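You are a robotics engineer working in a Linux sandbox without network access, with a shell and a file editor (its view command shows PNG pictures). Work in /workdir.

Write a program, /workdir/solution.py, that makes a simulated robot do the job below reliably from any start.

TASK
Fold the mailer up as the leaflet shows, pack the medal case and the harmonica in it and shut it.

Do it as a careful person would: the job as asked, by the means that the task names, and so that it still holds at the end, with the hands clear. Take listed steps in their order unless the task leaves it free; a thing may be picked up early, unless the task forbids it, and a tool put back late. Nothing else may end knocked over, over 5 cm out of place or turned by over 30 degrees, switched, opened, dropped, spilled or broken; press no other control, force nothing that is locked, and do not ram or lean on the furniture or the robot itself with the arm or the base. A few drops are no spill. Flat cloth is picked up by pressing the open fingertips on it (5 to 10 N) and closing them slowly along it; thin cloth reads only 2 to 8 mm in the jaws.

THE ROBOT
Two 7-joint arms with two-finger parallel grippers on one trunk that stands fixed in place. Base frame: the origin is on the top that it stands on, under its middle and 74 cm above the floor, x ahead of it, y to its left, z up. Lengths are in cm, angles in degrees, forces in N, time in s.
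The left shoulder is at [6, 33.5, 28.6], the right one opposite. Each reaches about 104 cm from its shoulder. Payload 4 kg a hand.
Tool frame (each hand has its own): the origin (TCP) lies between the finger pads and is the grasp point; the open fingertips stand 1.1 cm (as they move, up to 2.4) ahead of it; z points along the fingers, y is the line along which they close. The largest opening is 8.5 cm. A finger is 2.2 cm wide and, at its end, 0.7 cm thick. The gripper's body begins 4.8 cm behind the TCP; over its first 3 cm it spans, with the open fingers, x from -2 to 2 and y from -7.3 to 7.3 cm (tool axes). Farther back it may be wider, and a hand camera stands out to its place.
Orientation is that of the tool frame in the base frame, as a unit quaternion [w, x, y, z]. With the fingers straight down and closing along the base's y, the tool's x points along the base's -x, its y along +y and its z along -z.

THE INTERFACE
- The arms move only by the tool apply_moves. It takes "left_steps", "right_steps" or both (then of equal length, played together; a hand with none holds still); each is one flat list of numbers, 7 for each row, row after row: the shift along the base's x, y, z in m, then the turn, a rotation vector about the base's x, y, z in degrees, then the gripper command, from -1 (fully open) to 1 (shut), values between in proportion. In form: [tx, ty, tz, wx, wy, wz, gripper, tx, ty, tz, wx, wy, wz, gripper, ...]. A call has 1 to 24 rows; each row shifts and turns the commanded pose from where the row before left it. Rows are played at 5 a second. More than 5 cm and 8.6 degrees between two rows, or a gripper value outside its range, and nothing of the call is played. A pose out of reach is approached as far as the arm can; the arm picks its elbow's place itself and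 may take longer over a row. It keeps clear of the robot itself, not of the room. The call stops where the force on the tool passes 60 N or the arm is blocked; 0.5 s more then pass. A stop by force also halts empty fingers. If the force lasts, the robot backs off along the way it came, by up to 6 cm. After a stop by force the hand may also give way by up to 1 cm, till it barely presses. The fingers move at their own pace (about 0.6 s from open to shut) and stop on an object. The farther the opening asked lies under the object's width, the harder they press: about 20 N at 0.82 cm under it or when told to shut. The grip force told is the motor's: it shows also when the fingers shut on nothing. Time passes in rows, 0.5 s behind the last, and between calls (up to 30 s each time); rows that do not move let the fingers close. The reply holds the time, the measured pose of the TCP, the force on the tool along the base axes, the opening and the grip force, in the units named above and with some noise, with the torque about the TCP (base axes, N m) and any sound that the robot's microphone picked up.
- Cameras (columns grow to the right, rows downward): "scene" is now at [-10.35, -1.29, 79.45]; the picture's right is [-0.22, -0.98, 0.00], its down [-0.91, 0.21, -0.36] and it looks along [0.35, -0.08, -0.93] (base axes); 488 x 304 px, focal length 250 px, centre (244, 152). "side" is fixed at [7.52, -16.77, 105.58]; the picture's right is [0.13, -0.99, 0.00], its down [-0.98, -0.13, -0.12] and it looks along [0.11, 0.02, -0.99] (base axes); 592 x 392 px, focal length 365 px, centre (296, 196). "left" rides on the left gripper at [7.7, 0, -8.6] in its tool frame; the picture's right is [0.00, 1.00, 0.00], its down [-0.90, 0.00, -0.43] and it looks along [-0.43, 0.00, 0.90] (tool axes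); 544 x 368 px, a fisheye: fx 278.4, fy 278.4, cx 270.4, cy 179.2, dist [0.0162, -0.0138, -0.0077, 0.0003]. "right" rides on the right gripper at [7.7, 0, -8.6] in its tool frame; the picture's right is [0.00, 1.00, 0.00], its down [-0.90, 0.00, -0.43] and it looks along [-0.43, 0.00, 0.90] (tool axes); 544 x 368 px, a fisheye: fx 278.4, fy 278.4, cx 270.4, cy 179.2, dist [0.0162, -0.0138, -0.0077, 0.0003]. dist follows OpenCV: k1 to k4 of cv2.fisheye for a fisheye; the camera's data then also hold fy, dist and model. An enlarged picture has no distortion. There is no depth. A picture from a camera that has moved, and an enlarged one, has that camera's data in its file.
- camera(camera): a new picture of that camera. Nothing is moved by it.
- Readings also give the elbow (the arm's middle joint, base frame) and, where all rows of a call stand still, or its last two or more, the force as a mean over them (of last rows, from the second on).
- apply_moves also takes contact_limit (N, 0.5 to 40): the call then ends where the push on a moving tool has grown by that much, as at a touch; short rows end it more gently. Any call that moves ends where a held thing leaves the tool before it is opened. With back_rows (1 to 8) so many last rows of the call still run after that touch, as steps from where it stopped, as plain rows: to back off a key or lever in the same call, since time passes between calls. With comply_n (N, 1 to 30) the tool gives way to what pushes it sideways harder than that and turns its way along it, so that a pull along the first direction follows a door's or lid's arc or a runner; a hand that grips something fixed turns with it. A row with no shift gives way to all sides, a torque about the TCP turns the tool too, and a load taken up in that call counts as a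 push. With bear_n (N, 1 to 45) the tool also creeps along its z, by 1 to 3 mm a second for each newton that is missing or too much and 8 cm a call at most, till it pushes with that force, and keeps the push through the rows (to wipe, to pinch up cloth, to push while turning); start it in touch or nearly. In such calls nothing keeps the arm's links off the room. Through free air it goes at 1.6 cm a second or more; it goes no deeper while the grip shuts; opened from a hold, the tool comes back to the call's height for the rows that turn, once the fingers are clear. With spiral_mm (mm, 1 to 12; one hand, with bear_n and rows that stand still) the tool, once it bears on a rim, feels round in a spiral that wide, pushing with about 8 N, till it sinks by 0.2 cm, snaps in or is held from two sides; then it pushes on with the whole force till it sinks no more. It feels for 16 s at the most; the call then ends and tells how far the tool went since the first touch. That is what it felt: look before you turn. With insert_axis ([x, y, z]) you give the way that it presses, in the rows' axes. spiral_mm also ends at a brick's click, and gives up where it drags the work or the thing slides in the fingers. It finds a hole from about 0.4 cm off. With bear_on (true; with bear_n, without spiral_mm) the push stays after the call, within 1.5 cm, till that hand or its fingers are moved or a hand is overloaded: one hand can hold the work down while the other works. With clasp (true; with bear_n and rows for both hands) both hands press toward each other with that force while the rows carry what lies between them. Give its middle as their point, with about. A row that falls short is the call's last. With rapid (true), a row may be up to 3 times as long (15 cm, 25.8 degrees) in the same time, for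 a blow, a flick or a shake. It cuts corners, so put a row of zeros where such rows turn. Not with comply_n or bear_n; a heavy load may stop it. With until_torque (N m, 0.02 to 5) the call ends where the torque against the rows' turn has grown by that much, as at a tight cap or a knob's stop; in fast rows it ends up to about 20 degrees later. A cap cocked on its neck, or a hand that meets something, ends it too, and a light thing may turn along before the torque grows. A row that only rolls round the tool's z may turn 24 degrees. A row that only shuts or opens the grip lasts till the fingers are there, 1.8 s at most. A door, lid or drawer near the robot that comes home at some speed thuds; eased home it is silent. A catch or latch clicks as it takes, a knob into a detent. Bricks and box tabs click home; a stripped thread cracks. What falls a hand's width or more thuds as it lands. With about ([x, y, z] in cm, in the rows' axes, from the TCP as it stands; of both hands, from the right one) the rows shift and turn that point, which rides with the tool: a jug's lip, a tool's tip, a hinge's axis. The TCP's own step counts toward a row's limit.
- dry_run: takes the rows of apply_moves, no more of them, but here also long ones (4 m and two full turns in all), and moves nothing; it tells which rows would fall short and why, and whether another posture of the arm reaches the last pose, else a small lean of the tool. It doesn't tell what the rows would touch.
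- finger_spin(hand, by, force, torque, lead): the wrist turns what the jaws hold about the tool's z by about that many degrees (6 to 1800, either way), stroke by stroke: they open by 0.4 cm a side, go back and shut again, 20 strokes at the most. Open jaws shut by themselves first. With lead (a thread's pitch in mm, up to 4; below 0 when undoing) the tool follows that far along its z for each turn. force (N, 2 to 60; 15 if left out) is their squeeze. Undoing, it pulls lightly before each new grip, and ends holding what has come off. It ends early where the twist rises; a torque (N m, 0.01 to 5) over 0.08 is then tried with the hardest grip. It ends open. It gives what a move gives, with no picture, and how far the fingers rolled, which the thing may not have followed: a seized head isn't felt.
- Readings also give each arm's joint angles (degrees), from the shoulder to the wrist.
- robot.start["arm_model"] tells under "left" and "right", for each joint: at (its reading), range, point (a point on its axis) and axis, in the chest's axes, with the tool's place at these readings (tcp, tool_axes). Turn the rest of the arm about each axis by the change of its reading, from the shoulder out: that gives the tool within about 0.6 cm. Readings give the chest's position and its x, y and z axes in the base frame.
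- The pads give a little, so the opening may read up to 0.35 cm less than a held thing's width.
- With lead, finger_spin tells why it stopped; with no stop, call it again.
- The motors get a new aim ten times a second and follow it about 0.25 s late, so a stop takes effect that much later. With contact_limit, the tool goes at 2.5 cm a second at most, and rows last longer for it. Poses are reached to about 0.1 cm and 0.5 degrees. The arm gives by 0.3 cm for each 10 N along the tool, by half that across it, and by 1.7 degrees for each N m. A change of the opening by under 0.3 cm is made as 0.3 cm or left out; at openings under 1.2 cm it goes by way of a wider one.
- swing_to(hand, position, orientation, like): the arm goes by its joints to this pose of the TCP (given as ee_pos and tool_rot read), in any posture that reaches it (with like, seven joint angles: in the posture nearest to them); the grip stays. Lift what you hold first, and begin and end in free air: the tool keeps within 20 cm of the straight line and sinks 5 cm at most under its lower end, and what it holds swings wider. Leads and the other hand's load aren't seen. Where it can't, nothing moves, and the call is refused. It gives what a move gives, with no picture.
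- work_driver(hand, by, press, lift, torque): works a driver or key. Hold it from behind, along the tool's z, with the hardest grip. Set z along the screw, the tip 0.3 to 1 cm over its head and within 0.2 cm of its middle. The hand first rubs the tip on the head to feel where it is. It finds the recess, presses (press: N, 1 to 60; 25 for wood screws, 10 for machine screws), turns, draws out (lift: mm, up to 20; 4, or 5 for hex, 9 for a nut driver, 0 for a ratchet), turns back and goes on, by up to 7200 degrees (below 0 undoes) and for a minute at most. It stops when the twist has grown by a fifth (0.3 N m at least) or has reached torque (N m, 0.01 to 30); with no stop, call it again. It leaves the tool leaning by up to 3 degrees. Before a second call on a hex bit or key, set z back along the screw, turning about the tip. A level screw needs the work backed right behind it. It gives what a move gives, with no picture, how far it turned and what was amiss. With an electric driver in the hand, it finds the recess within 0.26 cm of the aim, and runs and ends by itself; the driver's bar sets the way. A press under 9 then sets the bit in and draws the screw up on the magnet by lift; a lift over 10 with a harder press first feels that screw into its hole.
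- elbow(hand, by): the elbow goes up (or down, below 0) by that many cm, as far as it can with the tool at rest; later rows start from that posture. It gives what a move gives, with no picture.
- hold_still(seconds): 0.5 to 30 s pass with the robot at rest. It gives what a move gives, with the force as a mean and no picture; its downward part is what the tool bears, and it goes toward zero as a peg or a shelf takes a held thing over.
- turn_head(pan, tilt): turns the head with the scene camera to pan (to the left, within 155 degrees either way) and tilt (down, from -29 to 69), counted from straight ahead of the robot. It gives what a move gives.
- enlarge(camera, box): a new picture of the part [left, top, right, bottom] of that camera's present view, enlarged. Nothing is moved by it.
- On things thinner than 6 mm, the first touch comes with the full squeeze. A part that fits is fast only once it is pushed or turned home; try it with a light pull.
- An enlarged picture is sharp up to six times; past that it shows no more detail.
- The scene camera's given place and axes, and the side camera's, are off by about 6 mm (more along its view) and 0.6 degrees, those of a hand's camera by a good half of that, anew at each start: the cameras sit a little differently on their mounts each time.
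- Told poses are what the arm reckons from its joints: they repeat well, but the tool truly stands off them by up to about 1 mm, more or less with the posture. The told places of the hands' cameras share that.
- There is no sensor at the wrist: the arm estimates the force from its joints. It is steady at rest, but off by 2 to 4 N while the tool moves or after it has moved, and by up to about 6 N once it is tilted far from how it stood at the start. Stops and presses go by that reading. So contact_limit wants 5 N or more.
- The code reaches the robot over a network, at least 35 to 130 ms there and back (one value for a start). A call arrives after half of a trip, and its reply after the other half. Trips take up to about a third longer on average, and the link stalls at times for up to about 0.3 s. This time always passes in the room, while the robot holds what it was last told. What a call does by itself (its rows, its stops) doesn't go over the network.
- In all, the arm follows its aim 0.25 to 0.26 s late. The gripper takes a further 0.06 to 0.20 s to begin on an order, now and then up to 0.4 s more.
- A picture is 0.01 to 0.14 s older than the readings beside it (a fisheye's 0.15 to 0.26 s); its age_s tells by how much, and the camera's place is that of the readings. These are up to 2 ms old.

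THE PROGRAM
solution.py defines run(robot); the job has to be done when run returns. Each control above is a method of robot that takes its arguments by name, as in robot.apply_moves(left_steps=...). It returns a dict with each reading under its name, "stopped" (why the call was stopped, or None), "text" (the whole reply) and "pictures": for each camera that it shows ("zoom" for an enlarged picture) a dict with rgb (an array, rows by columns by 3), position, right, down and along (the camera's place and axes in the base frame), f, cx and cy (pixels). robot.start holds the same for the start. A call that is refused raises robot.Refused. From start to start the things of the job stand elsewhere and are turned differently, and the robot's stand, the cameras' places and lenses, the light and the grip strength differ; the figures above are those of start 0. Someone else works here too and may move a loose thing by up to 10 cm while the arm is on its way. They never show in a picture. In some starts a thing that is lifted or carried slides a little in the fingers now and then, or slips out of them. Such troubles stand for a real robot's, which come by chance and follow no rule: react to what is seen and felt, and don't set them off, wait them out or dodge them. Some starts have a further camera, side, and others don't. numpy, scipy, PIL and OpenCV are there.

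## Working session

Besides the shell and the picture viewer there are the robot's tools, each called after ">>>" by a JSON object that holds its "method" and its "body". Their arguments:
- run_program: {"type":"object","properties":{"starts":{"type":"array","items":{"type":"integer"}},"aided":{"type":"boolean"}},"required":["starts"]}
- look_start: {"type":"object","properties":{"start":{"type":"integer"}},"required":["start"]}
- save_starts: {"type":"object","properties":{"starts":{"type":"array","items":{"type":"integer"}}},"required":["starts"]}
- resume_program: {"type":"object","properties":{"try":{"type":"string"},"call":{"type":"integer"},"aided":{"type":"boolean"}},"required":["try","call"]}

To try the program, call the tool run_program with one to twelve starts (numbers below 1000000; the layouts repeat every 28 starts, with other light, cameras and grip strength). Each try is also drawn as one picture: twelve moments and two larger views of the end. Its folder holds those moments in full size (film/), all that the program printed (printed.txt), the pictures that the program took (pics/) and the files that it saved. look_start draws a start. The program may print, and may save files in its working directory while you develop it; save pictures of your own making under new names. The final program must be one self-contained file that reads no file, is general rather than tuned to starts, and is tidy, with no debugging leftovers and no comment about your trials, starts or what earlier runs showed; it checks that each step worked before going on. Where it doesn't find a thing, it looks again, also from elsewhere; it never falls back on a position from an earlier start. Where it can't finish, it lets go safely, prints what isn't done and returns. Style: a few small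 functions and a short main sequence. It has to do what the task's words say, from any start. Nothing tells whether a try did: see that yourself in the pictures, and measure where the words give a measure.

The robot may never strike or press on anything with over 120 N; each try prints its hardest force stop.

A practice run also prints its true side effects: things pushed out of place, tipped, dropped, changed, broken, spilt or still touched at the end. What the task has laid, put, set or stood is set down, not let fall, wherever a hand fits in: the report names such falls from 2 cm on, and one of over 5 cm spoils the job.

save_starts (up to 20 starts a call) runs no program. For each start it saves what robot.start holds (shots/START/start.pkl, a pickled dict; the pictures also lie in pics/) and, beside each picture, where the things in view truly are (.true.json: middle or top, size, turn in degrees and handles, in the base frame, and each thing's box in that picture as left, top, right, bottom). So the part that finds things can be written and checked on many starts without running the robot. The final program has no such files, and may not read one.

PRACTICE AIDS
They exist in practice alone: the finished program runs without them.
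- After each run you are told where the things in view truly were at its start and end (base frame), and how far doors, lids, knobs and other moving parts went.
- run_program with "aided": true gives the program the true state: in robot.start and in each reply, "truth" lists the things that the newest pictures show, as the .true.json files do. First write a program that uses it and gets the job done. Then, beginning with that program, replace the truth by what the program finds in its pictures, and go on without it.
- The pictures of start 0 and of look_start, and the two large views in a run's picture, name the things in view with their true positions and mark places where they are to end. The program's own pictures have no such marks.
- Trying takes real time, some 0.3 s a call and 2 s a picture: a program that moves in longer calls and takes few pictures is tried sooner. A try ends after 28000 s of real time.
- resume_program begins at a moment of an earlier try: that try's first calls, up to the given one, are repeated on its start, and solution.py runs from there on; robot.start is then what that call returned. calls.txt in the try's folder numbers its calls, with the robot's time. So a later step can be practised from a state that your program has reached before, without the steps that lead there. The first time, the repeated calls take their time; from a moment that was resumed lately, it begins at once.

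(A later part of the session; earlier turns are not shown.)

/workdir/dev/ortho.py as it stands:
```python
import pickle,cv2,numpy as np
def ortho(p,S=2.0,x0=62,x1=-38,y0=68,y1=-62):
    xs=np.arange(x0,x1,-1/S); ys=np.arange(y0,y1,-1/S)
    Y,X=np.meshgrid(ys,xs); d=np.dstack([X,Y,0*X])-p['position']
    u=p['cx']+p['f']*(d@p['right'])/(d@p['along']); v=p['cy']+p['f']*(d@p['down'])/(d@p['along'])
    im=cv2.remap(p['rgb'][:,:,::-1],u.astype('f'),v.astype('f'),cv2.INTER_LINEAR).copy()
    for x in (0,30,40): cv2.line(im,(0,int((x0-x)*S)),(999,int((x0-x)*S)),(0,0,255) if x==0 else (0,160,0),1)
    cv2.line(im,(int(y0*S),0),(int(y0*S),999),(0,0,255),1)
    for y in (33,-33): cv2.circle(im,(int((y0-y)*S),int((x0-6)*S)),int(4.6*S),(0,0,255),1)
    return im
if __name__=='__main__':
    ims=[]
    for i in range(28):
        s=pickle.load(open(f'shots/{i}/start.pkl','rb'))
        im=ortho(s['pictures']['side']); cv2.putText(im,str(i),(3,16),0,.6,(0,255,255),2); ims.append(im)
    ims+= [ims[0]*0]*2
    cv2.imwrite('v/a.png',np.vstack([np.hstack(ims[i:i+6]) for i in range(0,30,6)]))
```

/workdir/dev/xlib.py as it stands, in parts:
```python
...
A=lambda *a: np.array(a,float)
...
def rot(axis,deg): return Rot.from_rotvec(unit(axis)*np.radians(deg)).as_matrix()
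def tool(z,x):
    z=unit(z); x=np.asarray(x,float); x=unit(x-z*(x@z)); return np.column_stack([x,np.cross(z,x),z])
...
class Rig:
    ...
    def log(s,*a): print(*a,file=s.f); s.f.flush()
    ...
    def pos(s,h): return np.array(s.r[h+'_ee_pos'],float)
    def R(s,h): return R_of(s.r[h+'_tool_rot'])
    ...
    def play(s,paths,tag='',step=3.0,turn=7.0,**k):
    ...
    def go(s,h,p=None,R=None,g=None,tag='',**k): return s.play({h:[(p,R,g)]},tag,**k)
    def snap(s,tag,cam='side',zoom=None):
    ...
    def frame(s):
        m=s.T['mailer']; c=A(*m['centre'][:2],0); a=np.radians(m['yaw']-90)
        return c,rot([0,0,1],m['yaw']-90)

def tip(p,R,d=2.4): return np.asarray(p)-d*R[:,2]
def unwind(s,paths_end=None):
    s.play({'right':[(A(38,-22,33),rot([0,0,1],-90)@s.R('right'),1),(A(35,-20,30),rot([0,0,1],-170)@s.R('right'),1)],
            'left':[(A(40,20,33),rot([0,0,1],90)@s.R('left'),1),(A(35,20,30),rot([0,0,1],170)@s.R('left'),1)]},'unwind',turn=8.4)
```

>>> {"method": "run_program", "body": {"starts": [0], "aided": true}}

```text
start 0: the program ran to its end; ended at 201 s after 60 calls; force stops 0; side effects: kb box left inner is still touched; picture: runs/014_start0/film.png
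truly, at the start (base frame, cm): mailer middle [17.3, 1.6, 0.2], turned 104.0 degrees; medal case middle [20.3, -32.7, 1.0], turned -5.0 degrees; mailer inside top [17.0, 1.5, 0.3], turned 104.0 degrees; harmonica middle [0.8, 17.5, 1.0], turned 19.0 degrees; mailer front wall middle [25.8, 3.8, 0.2], turned to 0.0 degrees (shut 90.0, open 0.0); mailer right front ear middle [22.9, 14.9, 0.2], turned to -0.0 degrees (shut 90.0, open 0.0); mailer left front ear middle [28.6, -7.3, 0.2], turned to -0.0 degrees (shut 90.0, open 0.0); mailer right outer wall middle [14.2, 13.7, 0.2], turned to -0.0 degrees (shut 90.0, open 0.0); mailer right wall top middle [13.3, 17.1, 0.2], turned to 0.0 degrees (shut 90.0, open 0.0); mailer left inner wall middle [22.2, -17.2, 0.2], turned to 0.0 degrees (shut 90.0, open 0.0); mailer right inner wall middle [12.5, 20.4, 0.2], turned to 0.0 degrees (shut 90.0, open 0.0); mailer left wall top middle [21.3, -13.8, 0.2], turned to 0.0 degrees (shut 90.0, open 0.0); mailer left outer wall middle [20.5, -10.5, 0.2], turned to -0.0 degrees (shut 90.0, open 0.0)
truly, at the end (base frame, cm): mailer middle [23.8, 1.4, 0.2], turned 98.0 degrees; medal case middle [20.3, -32.7, 1.0], turned -5.0 degrees; mailer inside top [23.4, 1.4, 0.3], turned 98.0 degrees; harmonica middle [0.8, 17.5, 1.0], turned 19.0 degrees; mailer left inner wall middle [26.6, -17.8, 0.1], turned to 0.7 degrees (shut 90.0, open 0.0); mailer left wall top middle [26.1, -14.4, 0.1], turned to -0.7 degrees (shut 90.0, open 0.0); mailer left outer wall middle [25.6, -10.9, 0.2], turned to -0.0 degrees (shut 90.0, open 0.0); mailer front wall middle [29.0, 2.2, 3.3], turned to 97.2 degrees (shut 90.0, open 0.0); mailer left front ear middle [32.3, -8.2, 3.4], turned to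 -43.8 degrees (shut 90.0, open 0.0); mailer left back ear middle [16.9, -11.2, 0.2], turned to 0.2 degrees (shut 90.0, open 0.0); mailer right front ear middle [29.2, 13.1, 3.4], turned to -43.8 degrees (shut 90.0, open 0.0); mailer left lid wing middle [8.0, -11.5, 0.2], turned to 0.1 degrees (shut 90.0, open 0.0); mailer right outer wall middle [22.0, 13.8, 0.2], turned to 0.0 degrees (shut 90.0, open 0.0); mailer back wall middle [15.1, 0.2, 0.2], turned to 0.0 degrees (shut 90.0, open 0.0); mailer right wall top middle [21.5, 17.3, 0.2], turned to -0.0 degrees (shut 90.0, open 0.0); mailer right back ear middle [13.6, 11.6, 0.2], turned to 0.0 degrees (shut 90.0, open 0.0)
truly, parts that move: mailer front wall turns from 90 (shut) to 0 (open) degrees: 0 at the start, -9.9 to 162.1 on the way, 97.2 at the end; mailer right front ear turns from 90 (shut) to 0 (open) degrees: -0 at the start, -76.5 to 0.1 on the way, -43.8 at the end; mailer left front ear turns from 90 (shut) to 0 (open) degrees: -0 at the start, -76.5 to 0.1 on the way, -43.8 at the end; mailer right outer wall turns from 90 (shut) to 0 (open) degrees: -0 at the start, -0 to 0.1 on the way, 0 at the end; mailer right wall top turns from 90 (shut) to 0 (open) degrees: 0 at the start, 0 to 0 on the way, -0 at the end; mailer left inner wall turns from 90 (shut) to 0 (open) degrees: 0 at the start, 0 to 0.7 on the way, 0.7 at the end; mailer right inner wall turns from 90 (shut) to 0 (open) degrees: 0 at the start, 0 to 0 on the way, -0 at the end; mailer left wall top turns from 90 (shut) to 0 (open) degrees: 0 at the start, -0.7 to 0.1 on the way, -0.7 at the end
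```

```bash
cd /workdir; dev/lg | grep -E "SNAP|fold1|OOR|stop|angles|push|lift|seesaw|drag|^\[" | cut -c1-180
```

```text
#4 drag t=13.6 | l [44.94, 22.08, 14.99] F[0.7, -0.1, 0.6] gap0.0 | r [23.68, 0.17, 1.27] F[-3.2, 1.4, 7.1] gap8.65
#5 SNAP dragged ([24.0, 1.4, 0.2], 98.0, 0) 
#8 seesaw t=19.0 | l [34.98, 5.94, 2.24] F[1.6, -0.4, 2.0] gap0.0 | r [23.73, -9.94, 10.82] F[0.5, 3.4, -1.2] gap8.51
#9 SNAP seesaw ([24.1, 1.4, 0.8], 98.0, 5) BW=-1 FW=-4
[6.7, -0.9, 0.2]
#10 seesaw t=20.3 | l [34.94, 5.96, 1.73] F[0.4, -0.8, 7.1] gap0.0 | r [23.73, -9.94, 10.82] F[0.4, 3.4, -1.3] gap8.51
#11 SNAP seesaw ([24.2, 1.5, 1.4], 97.0, 8) BW=-5 FW=-10 LOW=1
[6.7, -0.9, 0.2]
#13 SNAP up ([24.0, 1.4, 0.2], 98.0, 0) FW=-1 LOW=1
#18 push t=34.6 | l [36.21, 8.11, 1.26] F[8.8, 0.9, 1.2] gap0.0 | r [24.6, -2.6, 1.3] F[-2.0, -3.0, 29.2] gap8.56
#19 lift t=39.2 | l [34.43, 7.89, 6.08] F[7.2, 2.5, 0.6] gap0.0 | r [24.58, -2.58, 1.3] F[-2.2, -2.5, 29.1] gap8.56
#20 SNAP at50 ([24.0, 1.5, 0.2], 98.0, 0) FW=45 LOW=1
#22 SNAP rel50 ([24.0, 1.5, 0.2], 98.0, 0) FW=19 LOW=1
#25 SNAP held ([24.0, 1.5, 0.2], 98.0, 0) FW=19
#28 SNAP at90 wait 0 ([23.7, 1.4, 0.2], 98.0, 0) FW=86
#30 SNAP rel90 ([23.7, 1.4, 0.2], 98.0, 0) FW=42
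#33 SNAP at90 wait 25 ([23.7, 1.4, 0.2], 98.0, 0) FW=87 LIW=1
#35 SNAP rel90 ([23.7, 1.4, 0.2], 98.0, 0) FW=50 LIW=1
#36 fold120 t=87.3 | l [28.79, -0.86, 7.06] F[6.1, 1.3, 2.7] gap0.0 | r [26.67, -17.46, 1.27] F[-2.9, 1.3, 27.6] gap8.56
#37 SNAP at120 wait 0 ([23.7, 1.4, 0.2], 98.0, 0) FW=116 LIW=1 LWT=-1
#39 SNAP rel120 ([23.7, 1.4, 0.2], 98.0, 0) FW=59 LIW=1 LWT=-1
#40 fold140 t=94.5 | l [27.46, -1.08, 6.12] F[4.9, 0.5, 5.2] gap0.0 | r [26.67, -17.46, 1.27] F[-3.0, 1.5, 27.2] gap8.56
#41 SNAP at140 wait 0 ([23.7, 1.4, 0.2], 98.0, 0) FW=135 LFE=-1 LIW=1 LWT=-1 RFE=-1
#43 SNAP rel140 ([23.8, 1.4, 0.2], 98.0, 0) FW=70 LFE=-1 LIW=1 LWT=-1 RFE=-1
#44 fold160 t=102.6 | l [27.04, -1.15, 5.55] F[9.1, 6.8, 24.3] gap0.0 | r [26.67, -17.46, 1.27] F[-3.3, 1.5, 27.2] gap8.56
#45 SNAP at160 wait 0 ([23.8, 1.4, 0.2], 98.0, 0) FW=143 LFE=-10 LIW=1 LWT=-1 RFE=-10
#47 SNAP rel160 ([23.8, 1.4, 0.2], 98.0, 0) FW=78 LFE=-3 LIW=1 LWT=-1 RFE=-3
#48 fold172 t=111.3 | l [26.86, -1.2, 5.28] F[9.0, 12.8, 44.2] gap0.0 | r [26.67, -17.46, 1.27] F[-3.1, 1.4, 26.2] gap8.56
#49 SNAP at172 wait 0 ([23.8, 1.4, 0.2], 98.0, 0) FW=146 LFE=-17 LIW=1 LWT=-1 RFE=-17
#51 SNAP rel172 ([23.8, 1.4, 0.2], 98.0, 0) FW=82 LFE=-8 LIW=1 LWT=-1 RFE=-8
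#52 fold172 t=120.2 | l [26.83, -1.18, 5.19] F[7.9, 10.5, 41.2] gap0.0 | r [26.67, -17.46, 1.27] F[-3.0, 1.5, 27.0] gap8.56
#54 SNAP at172 wait 25 ([23.8, 1.4, 0.2], 98.0, 0) FW=162 LFE=-76 LIW=1 LWT=-1 RFE=-76
#56 SNAP rel172 ([23.8, 1.4, 0.2], 98.0, 0) FW=97 LFE=-44 LIW=1 LWT=-1 RFE=-44
#58 SNAP wait ([23.8, 1.4, 0.2], 98.0, 0) FW=97 LFE=-44 LIW=1 LWT=-1 RFE=-44
#60 SNAP wait ([23.8, 1.4, 0.2], 98.0, 0) FW=97 LFE=-44 LIW=1 LWT=-1 RFE=-44
left_joint angles: [46.0, 39.3, -1.2, 105.4, 1.1, 35.5, -55.9]
right_joint angles: [33.6, 33.9, -3.8, 141.7, 23.8, 4.7, -142.4]
```

```bash
cd /workdir
cd dev; cat > e8.py <<'EOF'
def run(robot):
    s=Rig(robot); c,M=s.frame(); W=lambda *p: c+M@A(*p); X,Y,Z=M.T
    unwind(s)
    Rr=tool(-Z,rot(Z,-70)@X)
    s.play({'right':[(tip(W(0,0,10),Rr),Rr,-1),(tip(W(0,0,1.2),Rr,1.1),Rr,-1)],'left':[(A(45,32,30),None,1),(A(45,32,25),None,1)]},'app')
    s.play({'right':[(None,None,None)]*5},'bear',bear_n=8,bear_on=True)
    s.go('right',s.pos('right')+A(5,-3,0),tag='drag',step=2,bear_n=8,bear_on=True); s.snap('d')
    for f,t in ((4,4),(8,8),(15,8),(8,2.5)):
        s.play({'right':[(None,None,None)]*3},'bear',bear_n=f,bear_on=True)
        s.go('right',None,rot(Z,45)@s.R('right'),tag=f'turn F{f} speed{t}',turn=t,bear_n=f,bear_on=True); s.snap('t')
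    for k in range(3):
        c,M=s.frame(); d=(-90-s.T['mailer']['yaw']+180)%360-180
        s.go('right',s.pos('right')+A(21,0,0)-c,rot(Z,d)@s.R('right'),tag=f'fix {d}',bear_n=8,bear_on=True); s.snap('t')
    c,M=s.frame(); X,Y,Z=M.T
    s.go('right',s.pos('right')+4*Z)
    Rr=tool(-Z,rot(Z,-10)@X if 0 else X)
    s.log(s.r['text'])
    s.play({'right':[(tip(W(-2,4,4),Rr),Rr,-1),(tip(W(-2,4,1.2),Rr,1.1),Rr,-1)]})
    s.play({'right':[(None,None,None)]*5},'bear',bear_n=28,bear_on=True)
    s.snap('ready')
EOF
./mk e8
```

```text
(no output)
```

>>> {"method": "run_program", "body": {"starts": [0], "aided": true}}

```text
start 0: the program ran to its end; ended at 40 s after 27 calls; force stops 0; side effects: none; picture: runs/015_start0/film.png
truly, at the start (base frame, cm): mailer middle [17.3, 1.6, 0.2], turned 104.0 degrees; medal case middle [20.3, -32.7, 1.0], turned -5.0 degrees; mailer inside top [17.0, 1.5, 0.3], turned 104.0 degrees; harmonica middle [0.8, 17.5, 1.0], turned 19.0 degrees; mailer front wall middle [25.8, 3.8, 0.2], turned to 0.0 degrees (shut 90.0, open 0.0); mailer right front ear middle [22.9, 14.9, 0.2], turned to -0.0 degrees (shut 90.0, open 0.0); mailer left front ear middle [28.6, -7.3, 0.2], turned to -0.0 degrees (shut 90.0, open 0.0); mailer right outer wall middle [14.2, 13.7, 0.2], turned to -0.0 degrees (shut 90.0, open 0.0); mailer right wall top middle [13.3, 17.1, 0.2], turned to 0.0 degrees (shut 90.0, open 0.0); mailer left inner wall middle [22.2, -17.2, 0.2], turned to 0.0 degrees (shut 90.0, open 0.0); mailer right inner wall middle [12.5, 20.4, 0.2], turned to 0.0 degrees (shut 90.0, open 0.0); mailer left wall top middle [21.3, -13.8, 0.2], turned to 0.0 degrees (shut 90.0, open 0.0); mailer left outer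 wall middle [20.5, -10.5, 0.2], turned to -0.0 degrees (shut 90.0, open 0.0)
truly, at the end (base frame, cm): mailer middle [20.9, -0.4, 0.2], turned 108.0 degrees; medal case middle [20.3, -32.7, 1.0], turned -5.0 degrees; mailer inside top [20.5, -0.5, 0.3], turned 108.0 degrees; harmonica middle [0.8, 17.5, 1.0], turned 19.0 degrees; mailer front wall middle [29.3, 2.3, 0.2], turned to 0.0 degrees (shut 90.0, open 0.0); mailer back wall middle [12.5, -3.1, 0.2], turned to -0.0 degrees (shut 90.0, open 0.0); mailer left outer wall middle [24.7, -12.3, 0.2], turned to 0.1 degrees (shut 90.0, open 0.0); mailer left front ear middle [32.6, -8.7, 0.2], turned to 0.5 degrees (shut 90.0, open 0.0); mailer right outer wall middle [17.1, 11.5, 0.2], turned to 0.1 degrees (shut 90.0, open 0.0); mailer right front ear middle [25.7, 13.2, 0.2], turned to 0.3 degrees (shut 90.0, open 0.0); mailer left back ear middle [16.1, -14.0, 0.2], turned to 0.0 degrees (shut 90.0, open 0.0); mailer left wall top middle [25.8, -15.6, 0.2], turned to -0.0 degrees (shut 90.0, open 0.0); mailer right back ear middle [9.2, 7.9, 0.2], turned to 0.3 degrees (shut 90.0, open 0.0); mailer right wall top middle [16.1, 14.8, 0.2], turned to -0.1 degrees (shut 90.0, open 0.0); mailer left inner wall middle [26.8, -18.9, 0.2], turned to -0.0 degrees (shut 90.0, open 0.0); mailer lid middle [4.3, -5.7, 0.2], turned to -0.0 degrees (shut 90.0, open 0.0)
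truly, parts that move: mailer front wall turns from 90 (shut) to 0 (open) degrees: 0 at the start, 0 to 0.1 on the way, 0 at the end; mailer right front ear turns from 90 (shut) to 0 (open) degrees: -0 at the start, -0 to 0.3 on the way, 0.3 at the end; mailer left front ear turns from 90 (shut) to 0 (open) degrees: -0 at the start, -0 to 0.5 on the way, 0.5 at the end; mailer right outer wall turns from 90 (shut) to 0 (open) degrees: -0 at the start, -0 to 0.1 on the way, 0.1 at the end; mailer right wall top turns from 90 (shut) to 0 (open) degrees: 0 at the start, -0.1 to 0 on the way, -0.1 at the end; mailer left inner wall turns from 90 (shut) to 0 (open) degrees: 0 at the start, 0 to 0 on the way, -0 at the end; mailer right inner wall turns from 90 (shut) to 0 (open) degrees: 0 at the start, 0 to 0 on the way, -0 at the end; mailer left wall top turns from 90 (shut) to 0 (open) degrees: 0 at the start, 0 to 0 on the way, -0 at the end
```

```bash
cd /workdir; dev/lg | grep -E "SNAP|turn|OOR|stop|angles|fix|drag" | sed 's/| l [^|]*|/|/' | cut -c1-180; tail -3 runs/015*/calls.txt
```

```text
#4 drag t=11.5 | r [22.19, -1.16, 1.32] F[-1.3, 4.5, 2.7] gap8.56
#5 SNAP d ([20.6, -0.3, 0.2], 104.0, 0) 
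#7 turn F4 speed4 t=15.8 | r [22.34, -1.32, 1.31] F[-1.3, 1.2, 6.3] gap8.56
#8 SNAP t ([20.8, -0.4, 0.2], 105.0, 0) 
#10 turn F8 speed8 t=19.0 | r [22.43, -1.18, 1.31] F[-0.1, 2.2, 8.4] gap8.6
#11 SNAP t ([20.6, -0.7, 0.2], 106.0, 0) 
#13 turn F15 speed8 t=22.3 | r [22.34, -1.17, 1.07] F[0.3, 1.6, 13.6] gap8.8
#14 SNAP t ([20.6, -0.7, 0.2], 106.0, 0) 
#16 turn F8 speed2.5 t=27.9 | r [22.32, -1.28, 1.07] F[0.3, 3.3, 6.9] gap8.8
#17 SNAP t ([20.6, -0.7, 0.2], 106.0, 0) 
#18 fix 164.0 t=33.4 | r [22.8, -0.52, 1.11] F[-0.6, 2.8, 8.7] gap8.8
#19 SNAP t ([20.8, -0.8, 0.2], 106.0, 0) 
#20 fix 164.0 t=35.4 | r [22.76, -0.39, 1.2] F[-3.0, 2.1, 8.2] gap8.76 right hand OOR: row 4 (row 4: joint 7 at its end (1 is at the shoulder); short by 0.0 cm and 1.0 degrees)
#21 SNAP t ([20.8, -0.3, 0.2], 108.0, 0) 
#22 fix 162.0 t=36.4 | r [22.93, -0.53, 1.21] F[-1.4, 1.8, 4.4] gap8.76 right hand OOR: row 1 (row 1: joint 7 at its end (1 is at the shoulder); short by 0.0 cm and 7.0 degrees)
#23 SNAP t ([20.9, -0.4, 0.2], 108.0, 0) 
#24  t=37.5 | r [22.85, -0.55, 4.79] F[0.2, 1.2, -2.6] gap8.47 stopped in row 2 (right hand): the held thing left the tool; the commanded pose is now the measured one
left_joint angles: [-1.2, 14.6, -3.1, 100.5, 1.0, 65.0, 8.0]
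right_joint angles: [18.5, 89.0, -101.6, 119.9, 83.5, 99.3, 175.0]
right joints allow a turn about the tool's z of: [360.0, 0.0]
stopped in row 2 (right hand): the held thing left the tool; the commanded pose is now the measured one
#25  t=38.7 | r [22.54, -0.5, 4.96] F[-0.1, 0.7, -0.9] gap8.47 right hand OOR: row 1 (row 1: joint 6, 7 at its end (1 is at the shoulder); short by 0.3 cm and 3.0 degrees)
#26 bear t=39.8 | r [22.52, -0.63, 4.02] F[-0.9, 1.1, -0.2] gap8.47 right hand OOR: row 2 (row 2: joint 6, 7 at its end (1 is at the shoulder); short by 0.0 cm and 0.0 degrees)
#27 SNAP ready ([20.9, -0.4, 0.2], 108.0, 0) 
25 38.7 s apply_moves
26 39.8 s apply_moves
27 39.9 s camera
```

```bash
cd /workdir; ls; ls dev; cat dev/xlib.py; cat dev/mk dev/lg dev/mont
```

```text
dev
pics
runs
shots
solution.py
start0
v
e1.py
e2.py
e3.py
e4.py
e5.py
e6.py
e7.py
e8.py
lg
mk
mont
ortho.py
xlib.py
import numpy as np, pickle
from scipy.spatial.transform import Rotation as Rot
A=lambda *a: np.array(a,float)
def unit(v): v=np.asarray(v,float); return v/np.linalg.norm(v)
def R_of(q): return Rot.from_quat([q[1],q[2],q[3],q[0]]).as_matrix()
def q_of(R):
    q=Rot.from_matrix(R).as_quat(); return [float(q[3]),float(q[0]),float(q[1]),float(q[2])]
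def rot(axis,deg): return Rot.from_rotvec(unit(axis)*np.radians(deg)).as_matrix()
def tool(z,x):
    z=unit(z); x=np.asarray(x,float); x=unit(x-z*(x@z)); return np.column_stack([x,np.cross(z,x),z])
def proj(p, X):
    d=np.array(X)-p['position']
    return p['cx']+p['f']*d@p['right']/(d@p['along']), p['cy']+p['f']*d@p['down']/(d@p['along'])
H=('left','right')
def short(n): return ''.join(w[0] if w not in ('lid','left') else {'lid':'D','left':'L'}[w] for w in n.split()[1:]).upper()
class Rig:
    def __init__(s,robot):
        s.robot=robot; s.r=robot.start; s.g={h:-1.0 for h in H}; s.f=open('log.txt','w'); s.T={}; s.rec=[]; s.n=0
        s.take(robot.start); s.cmd={h:(s.pos(h),s.R(h)) for h in H}
    def log(s,*a): print(*a,file=s.f); s.f.flush()
    def take(s,r):
        if 'left_ee_pos' in r: s.r=r
        for t in r.get('truth') or []: s.T[t['name']]=t
        return r
    def call(s,name,**k):
        s.n+=1
        return s.take(getattr(s.robot,name)(**k))
    def pos(s,h): return np.array(s.r[h+'_ee_pos'],float)
    def R(s,h): return R_of(s.r[h+'_tool_rot'])
    def F(s,h): return np.array(s.r[h+'_wrist_force'],float)
    def say(s,tag,hs=H):
        extra=[l for l in s.r['text'].split('\n') if not any(l.startswith(k) for k in ('t:','left_','right_','chest','head pan')) and 'joints allow' not in l]
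        s.log(f"#{s.n} {tag} t={s.r['t']}",*[f"| {h[0]} {s.r[h+'_ee_pos']} F{s.r[h+'_wrist_force']} gap{s.r[h+'_finger_gap']}" for h in hs],*[e.replace('out of reach, approached as far as the arm can','OOR').replace('the force on the tool changed by as much as was asked; the commanded pose now lies on the row','touch')[:110] for e in extra])
    def rows(s,paths,step=3.0,turn=7.0):
        """paths: hand -> list of (pos,R,grip) way points; equal length"""
        cur={h:(*s.cmd[h],s.g[h]) for h in paths}; out={h:[] for h in paths}
        for i in range(len(next(iter(paths.values())))):
            seg={}; n=1
            for h in paths:
                p,R,g=paths[h][i]; p0,R0,g0=cur[h]
                p=p0 if p is None else np.asarray(p,float); R=R0 if R is None else R; g=g0 if g is None else g
                w=Rot.from_matrix(R@R0.T).as_rotvec(degrees=True)
                n=max(n,int(np.ceil(np.linalg.norm(p-p0)/step-1e-6)),int(np.ceil(np.linalg.norm(w)/turn-1e-6)))
                seg[h]=(p-p0,w,g); cur[h]=(p,R,g)
            for h in paths:
                d,w,g=seg[h]; out[h]+= [list(d/n/100)+list(w/n)+[g]]*n
        return out
    def play(s,paths,tag='',step=3.0,turn=7.0,**k):
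        rows=s.rows(paths,step,turn); n=len(next(iter(rows.values())))
        for i in range(0,n,24):
            a={h+'_steps':[float(x) for r in rows[h][i:i+24] for x in r] for h in rows}
            r=s.call('apply_moves',**a,**k)
            bad=r['stopped'] or 'out of reach' in r['text']
            for h in rows:
                s.g[h]=rows[h][i:i+24][-1][6]; p,R=s.cmd[h]
                for w in rows[h][i:i+24]: p=p+100*A(*w[:3]); R=Rot.from_rotvec(w[3:6],degrees=True).as_matrix()@R
                s.cmd[h]=(s.pos(h),s.R(h)) if bad else (p,R)
            s.say(tag)
            for h in H:
                if h not in rows or 'bear_n' in k: s.cmd[h]=(s.pos(h),s.R(h)) if 'bear_n' in k else s.cmd[h]
            if r['stopped'] or 'out of reach' in r['text']: return False
        return True
    def go(s,h,p=None,R=None,g=None,tag='',**k): return s.play({h:[(p,R,g)]},tag,**k)
    def snap(s,tag,cam='side',zoom=None):
        if zoom is not None:
            p=s.robot.start['pictures'][cam] if cam=='side' else s.last[cam]
            u,v=proj(p,zoom); w=110
            r=s.call('enlarge',camera=cam,box=[int(u-w),int(v-w*.66),int(u+w),int(v+w*.66)])
        else: r=s.call('camera',camera=cam)
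        seen={t['name']:t for t in r.get('truth') or []}
        m=s.T.get('mailer')
        s.log(f'#{s.n} SNAP',tag,m and (m['centre'],m['yaw'],m['tilt']),' '.join(f"{short(n)}={t['now']:.0f}" for n,t in sorted(seen.items()) if 'now' in t and n.startswith('mailer') and abs(t['now'])>0.6))
        s.rec.append(dict(n=s.n,tag=tag,T=dict(s.T),r={k:v for k,v in s.r.items() if k not in('pictures','truth')}))
        pickle.dump(s.rec,open('rec.pkl','wb'))
        return r
    def frame(s):
        m=s.T['mailer']; c=A(*m['centre'][:2],0); a=np.radians(m['yaw']-90)
        return c,rot([0,0,1],m['yaw']-90)

def tip(p,R,d=2.4): return np.asarray(p)-d*R[:,2]
def unwind(s,paths_end=None):
    s.play({'right':[(A(38,-22,33),rot([0,0,1],-90)@s.R('right'),1),(A(35,-20,30),rot([0,0,1],-170)@s.R('right'),1)],
            'left':[(A(40,20,33),rot([0,0,1],90)@s.R('left'),1),(A(35,20,30),rot([0,0,1],170)@s.R('left'),1)]},'unwind',turn=8.4)
#!/bin/sh
cat /workdir/dev/xlib.py /workdir/dev/$1.py > /workdir/solution.py
#!/bin/sh
d=$(ls -d /workdir/runs/* | sort -V | tail -1); cat $d/log.txt
#!/usr/bin/env python3
"""mont [-r run] [-w width] [-c cols] patterns...  -> v/a.png"""
import sys,glob,cv2,numpy as np,argparse,os
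ap=argparse.ArgumentParser(); ap.add_argument('-r'); ap.add_argument('-w',type=int,default=600); ap.add_argument('-c',type=int,default=2); ap.add_argument('p',nargs='*')
a=ap.parse_args()
d=sorted(glob.glob('/workdir/runs/*'),key=lambda x:int(os.path.basename(x).split('_')[0]))[-1] if not a.r else glob.glob(f'/workdir/runs/{int(a.r):03d}_*')[0]
fs=[]
for p in a.p or ['']:
    if '/' in p: fs+=sorted(glob.glob(p))
    else: fs+=[f for f in sorted(glob.glob(f'{d}/pics/*{p}*.png')) if p or not os.path.basename(f).startswith('000')]
h=int(a.w*.66); ims=[]
for f in fs:
    im=cv2.resize(cv2.imread(f),(a.w,h),interpolation=cv2.INTER_CUBIC); cv2.putText(im,os.path.basename(f)[:-4],(4,14),0,.5,(0,255,255),1); ims.append(im)
while len(ims)%a.c: ims.append(np.zeros_like(ims[0]))
cv2.imwrite('/workdir/v/a.png',np.vstack([np.hstack(ims[i:i+a.c]) for i in range(0,len(ims),a.c)]))
print(d,len(fs))
```

View /workdir/start0/pics/000_side.png

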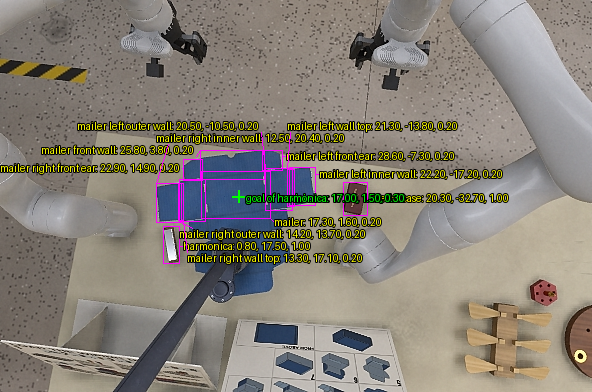

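View /workdir/start0/pics/000_scene.png

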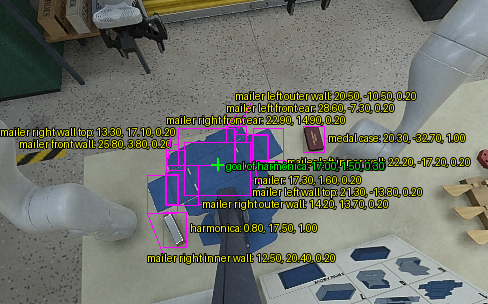

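```bash
cd /workdir; python3 - <<'E'
import json,glob
for s in range(28):
    T={}
    for f in glob.glob(f'shots/{s}/pics/*.true.json'):
        d=json.load(open(f))
        for t in (d if isinstance(d,list) else d.get('things',d)):
            T[t['name']]=t
    import pickle
    st=pickle.load(open(f'shots/{s}/start.pkl','rb'))
    g=lambda n:(T[n]['centre'][:2],T[n].get('yaw')) if n in T else None
    print(s,'M',g('mailer'),'case',g('medal case'),'harm',g('harmonica'),'L',[round(x) for x in st['left_ee_pos']],'R',[round(x) for x in st['right_ee_pos']],st['head pan, tilt'],[k for k in T if not k.startswith(('mailer','medal','harm','goal'))])
E
cat dev/e8.py; ls runs
```

```text
0 M ([17.3, 1.6], 104.0) case ([20.3, -32.7], -5.0) harm ([0.8, 17.5], 19.0) L [44, 14, 28] R [45, -31, 32] [-12.8, 68.8] []
1 M ([19.0, 13.7], 81.0) case ([16.7, -23.8], 47.0) harm ([21.8, 47.4], 9.0) L [45, 57, 32] R [37, 3, 33] [26.5, 68.8] []
2 M ([10.0, -15.2], -81.0) case ([23.0, 13.0], 61.0) harm ([20.6, -46.7], -51.0) L [45, -8, 32] R [42, -47, 29] [-23.4, 68.0] ['dock leaflet', 'desktop drive', 'wiping dock', 'laptop drive']
3 M ([11.8, -15.7], -87.0) case ([18.3, 22.0], 78.0) harm ([25.2, -42.7], -44.0) L [54, -7, 29] R [42, -62, 30] [5.6, 68.8] ['wiping dock', 'laptop drive', 'dock leaflet', 'memory stick', 'stick holder']
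4 M ([20.7, 21.8], 75.0) case ([20.5, -15.5], 160.0) harm ([25.4, 52.5], -23.0) L [44, 62, 30] R [37, 7, 31] [20.2, 62.3] []
5 M ([20.1, 17.4], 117.0) case ([21.8, -9.5], 7.0) harm ([20.6, 52.8], -167.0) L [45, 60, 26] R [37, 6, 32] [47.3, 68.8] []
6 M ([22.7, 19.9], 55.0) case ([7.3, -11.1], -136.0) harm ([1.6, 55.7], -98.0) L [49, 56, 24] R [37, 7, 34] [28.4, 68.8] []
7 M ([16.1, 9.1], 120.0) case ([15.1, -19.7], -43.0) harm ([23.0, 50.6], -155.0) L [39, 49, 29] R [37, 5, 24] [20.7, 68.4] []
8 M ([15.8, -5.2], 56.0) case ([24.4, -39.1], -22.0) harm ([20.5, 23.6], 38.0) L [54, 1, 34] R [44, -32, 28] [-14.2, 68.8] []
9 M ([13.6, -1.1], -99.0) case ([18.5, 29.3], 4.0) harm ([16.6, -34.7], -72.0) L [43, 16, 25] R [49, -24, 32] [7.5, 68.8] ['dock leaflet', 'laptop drive', 'desktop drive']
10 M ([16.3, 2.0], 103.0) case ([19.6, -37.5], -43.0) harm ([1.7, 24.1], 167.0) L [43, 17, 25] R [42, -20, 34] [-10.8, 71.5] []
11 M ([13.1, -11.4], -83.0) case ([10.9, 16.7], -35.0) harm ([4.9, -48.4], 44.0) L [37, -5, 24] R [6, -80, 30] [-34.5, 68.8] ['dock leaflet']
12 M ([18.6, -1.0], 65.0) case ([23.7, -39.5], -126.0) harm ([8.6, 21.0], 173.0) L [45, 9, 30] R [46, -29, 29] [-14.7, 67.2] []
13 M ([3.0, -16.8], -81.0) case ([16.2, 8.4], 24.0) harm ([17.9, -37.8], -71.0) L [38, -3, 34] R [47, -58, 23] [-26.1, 68.1] ['dock leaflet', 'desktop drive', 'drive holder', 'laptop drive']
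14 M ([2.1, -15.8], -85.0) case ([16.5, 14.1], -167.0) harm ([19.5, -53.4], 141.0) L [54, -4, 32] R [36, -53, 34] [-42.8, 64.0] ['laptop drive', 'dock leaflet', 'wiping dock', 'memory stick', 'stick holder', 'desktop drive']
15 M ([15.7, -3.5], 103.0) case ([23.2, -35.7], -132.0) harm ([17.1, 21.4], 11.0) L [37, 7, 33] R [45, -43, 28] [-8.9, 58.6] []
16 M ([21.9, 20.8], 65.0) case ([10.3, -7.2], 75.0) harm ([18.3, 50.1], -7.0) L [6, 80, 27] R [38, 2, 29] [43.9, 67.3] []
17 M ([22.7, 4.8], 115.0) case ([7.6, -23.4], 16.0) harm ([24.6, 41.1], -83.0) L [47, 37, 30] R [45, -9, 25] [1.8, 70.3] []
18 M ([22.6, 25.7], 109.0) case ([16.4, -7.2], 168.0) harm ([15.7, 59.1], 148.0) L [6, 80, 29] R [38, 1, 32] [43.4, 63.2] []
19 M ([20.2, -0.4], 63.0) case ([16.4, -39.7], -122.0) harm ([28.0, 41.8], 156.0) L [44, 15, 29] R [29, -74, 30] [3.7, 68.8] ['fan vane']
20 M ([20.8, 5.3], 119.0) case ([5.0, -18.7], -76.0) harm ([19.0, 31.7], 33.0) L [40, 36, 32] R [38, 1, 32] [27.5, 67.2] []
21 M ([18.4, 16.4], 114.0) case ([10.8, -14.5], 7.0) harm ([18.1, 51.4], -85.0) L [7, 80, 29] R [37, 2, 32] [43.6, 68.8] []
22 M ([6.1, 17.5], 92.0) case ([13.5, -17.8], -157.0) harm ([-0.3, 53.5], -5.0) L [46, 60, 25] R [38, 2, 26] [27.6, 64.9] []
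23 M ([17.3, 16.9], 68.0) case ([25.4, -13.8], -23.0) harm ([16.0, 61.2], 127.0) L [6, 68, 32] R [37, 6, 34] [35.3, 59.6] ['dock leaflet']
24 M ([20.0, 18.9], 67.0) case ([28.9, -12.0], -60.0) harm ([15.6, 59.2], -40.0) L [6, 80, 31] R [45, 9, 23] [40.3, 59.6] []
25 M ([15.8, 3.4], 110.0) case ([23.8, -27.5], -83.0) harm ([14.6, 33.5], -76.0) L [47, 38, 26] R [44, -14, 30] [12.2, 62.2] []
26 M ([16.8, -6.1], 63.0) case ([19.4, -50.4], 2.0) harm ([16.5, 26.9], 38.0) L [38, 0, 25] R [9, -80, 25] [-20.7, 69.7] ['fan vane', 'vane holder']
27 M ([20.1, 16.1], 103.0) case ([4.1, -17.8], 107.0) harm ([28.9, 53.2], 93.0) L [43, 62, 31] R [37, 4, 25] [14.5, 68.8] []
def run(robot):
    s=Rig(robot); c,M=s.frame(); W=lambda *p: c+M@A(*p); X,Y,Z=M.T
    unwind(s)
    Rr=tool(-Z,rot(Z,-70)@X)
    s.play({'right':[(tip(W(0,0,10),Rr),Rr,-1),(tip(W(0,0,1.2),Rr,1.1),Rr,-1)],'left':[(A(45,32,30),None,1),(A(45,32,25),None,1)]},'app')
    s.play({'right':[(None,None,None)]*5},'bear',bear_n=8,bear_on=True)
    s.go('right',s.pos('right')+A(5,-3,0),tag='drag',step=2,bear_n=8,bear_on=True); s.snap('d')
    for f,t in ((4,4),(8,8),(15,8),(8,2.5)):
        s.play({'right':[(None,None,None)]*3},'bear',bear_n=f,bear_on=True)
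        s.go('right',None,rot(Z,45)@s.R('right'),tag=f'turn F{f} speed{t}',turn=t,bear_n=f,bear_on=True); s.snap('t')
    for k in range(3):
        c,M=s.frame(); d=(-90-s.T['mailer']['yaw']+180)%360-180
        s.go('right',s.pos('right')+A(21,0,0)-c,rot(Z,d)@s.R('right'),tag=f'fix {d}',bear_n=8,bear_on=True); s.snap('t')
    c,M=s.frame(); X,Y,Z=M.T
    s.go('right',s.pos('right')+4*Z)
    Rr=tool(-Z,rot(Z,-10)@X if 0 else X)
    s.log(s.r['text'])
    s.play({'right':[(tip(W(-2,4,4),Rr),Rr,-1),(tip(W(-2,4,1.2),Rr,1.1),Rr,-1)]})
    s.play({'right':[(None,None,None)]*5},'bear',bear_n=28,bear_on=True)
    s.snap('ready')
003_start9
004_start9
005_start0
006_start0
007_start0
008_start0
009_start0
010_start0
011_start0
012_start0
013_start0
014_start0
015_start0
```

```bash
cd /workdir; python3 - <<'E'
import cv2,numpy as np,pickle
ims=[]
for s in [0,1,2,5,9,22]:
    st=pickle.load(open(f'shots/{s}/start.pkl','rb'))
    im=cv2.cvtColor(st['pictures']['side']['rgb'],cv2.COLOR_RGB2BGR)
    im=cv2.resize(im,(592,392)); cv2.putText(im,str(s),(4,20),0,.7,(0,255,255),2); ims.append(im)
cv2.imwrite('v/a.png',np.vstack([np.hstack(ims[i:i+2]) for i in (0,2,4)]))
E
```

```text
(no output)
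```

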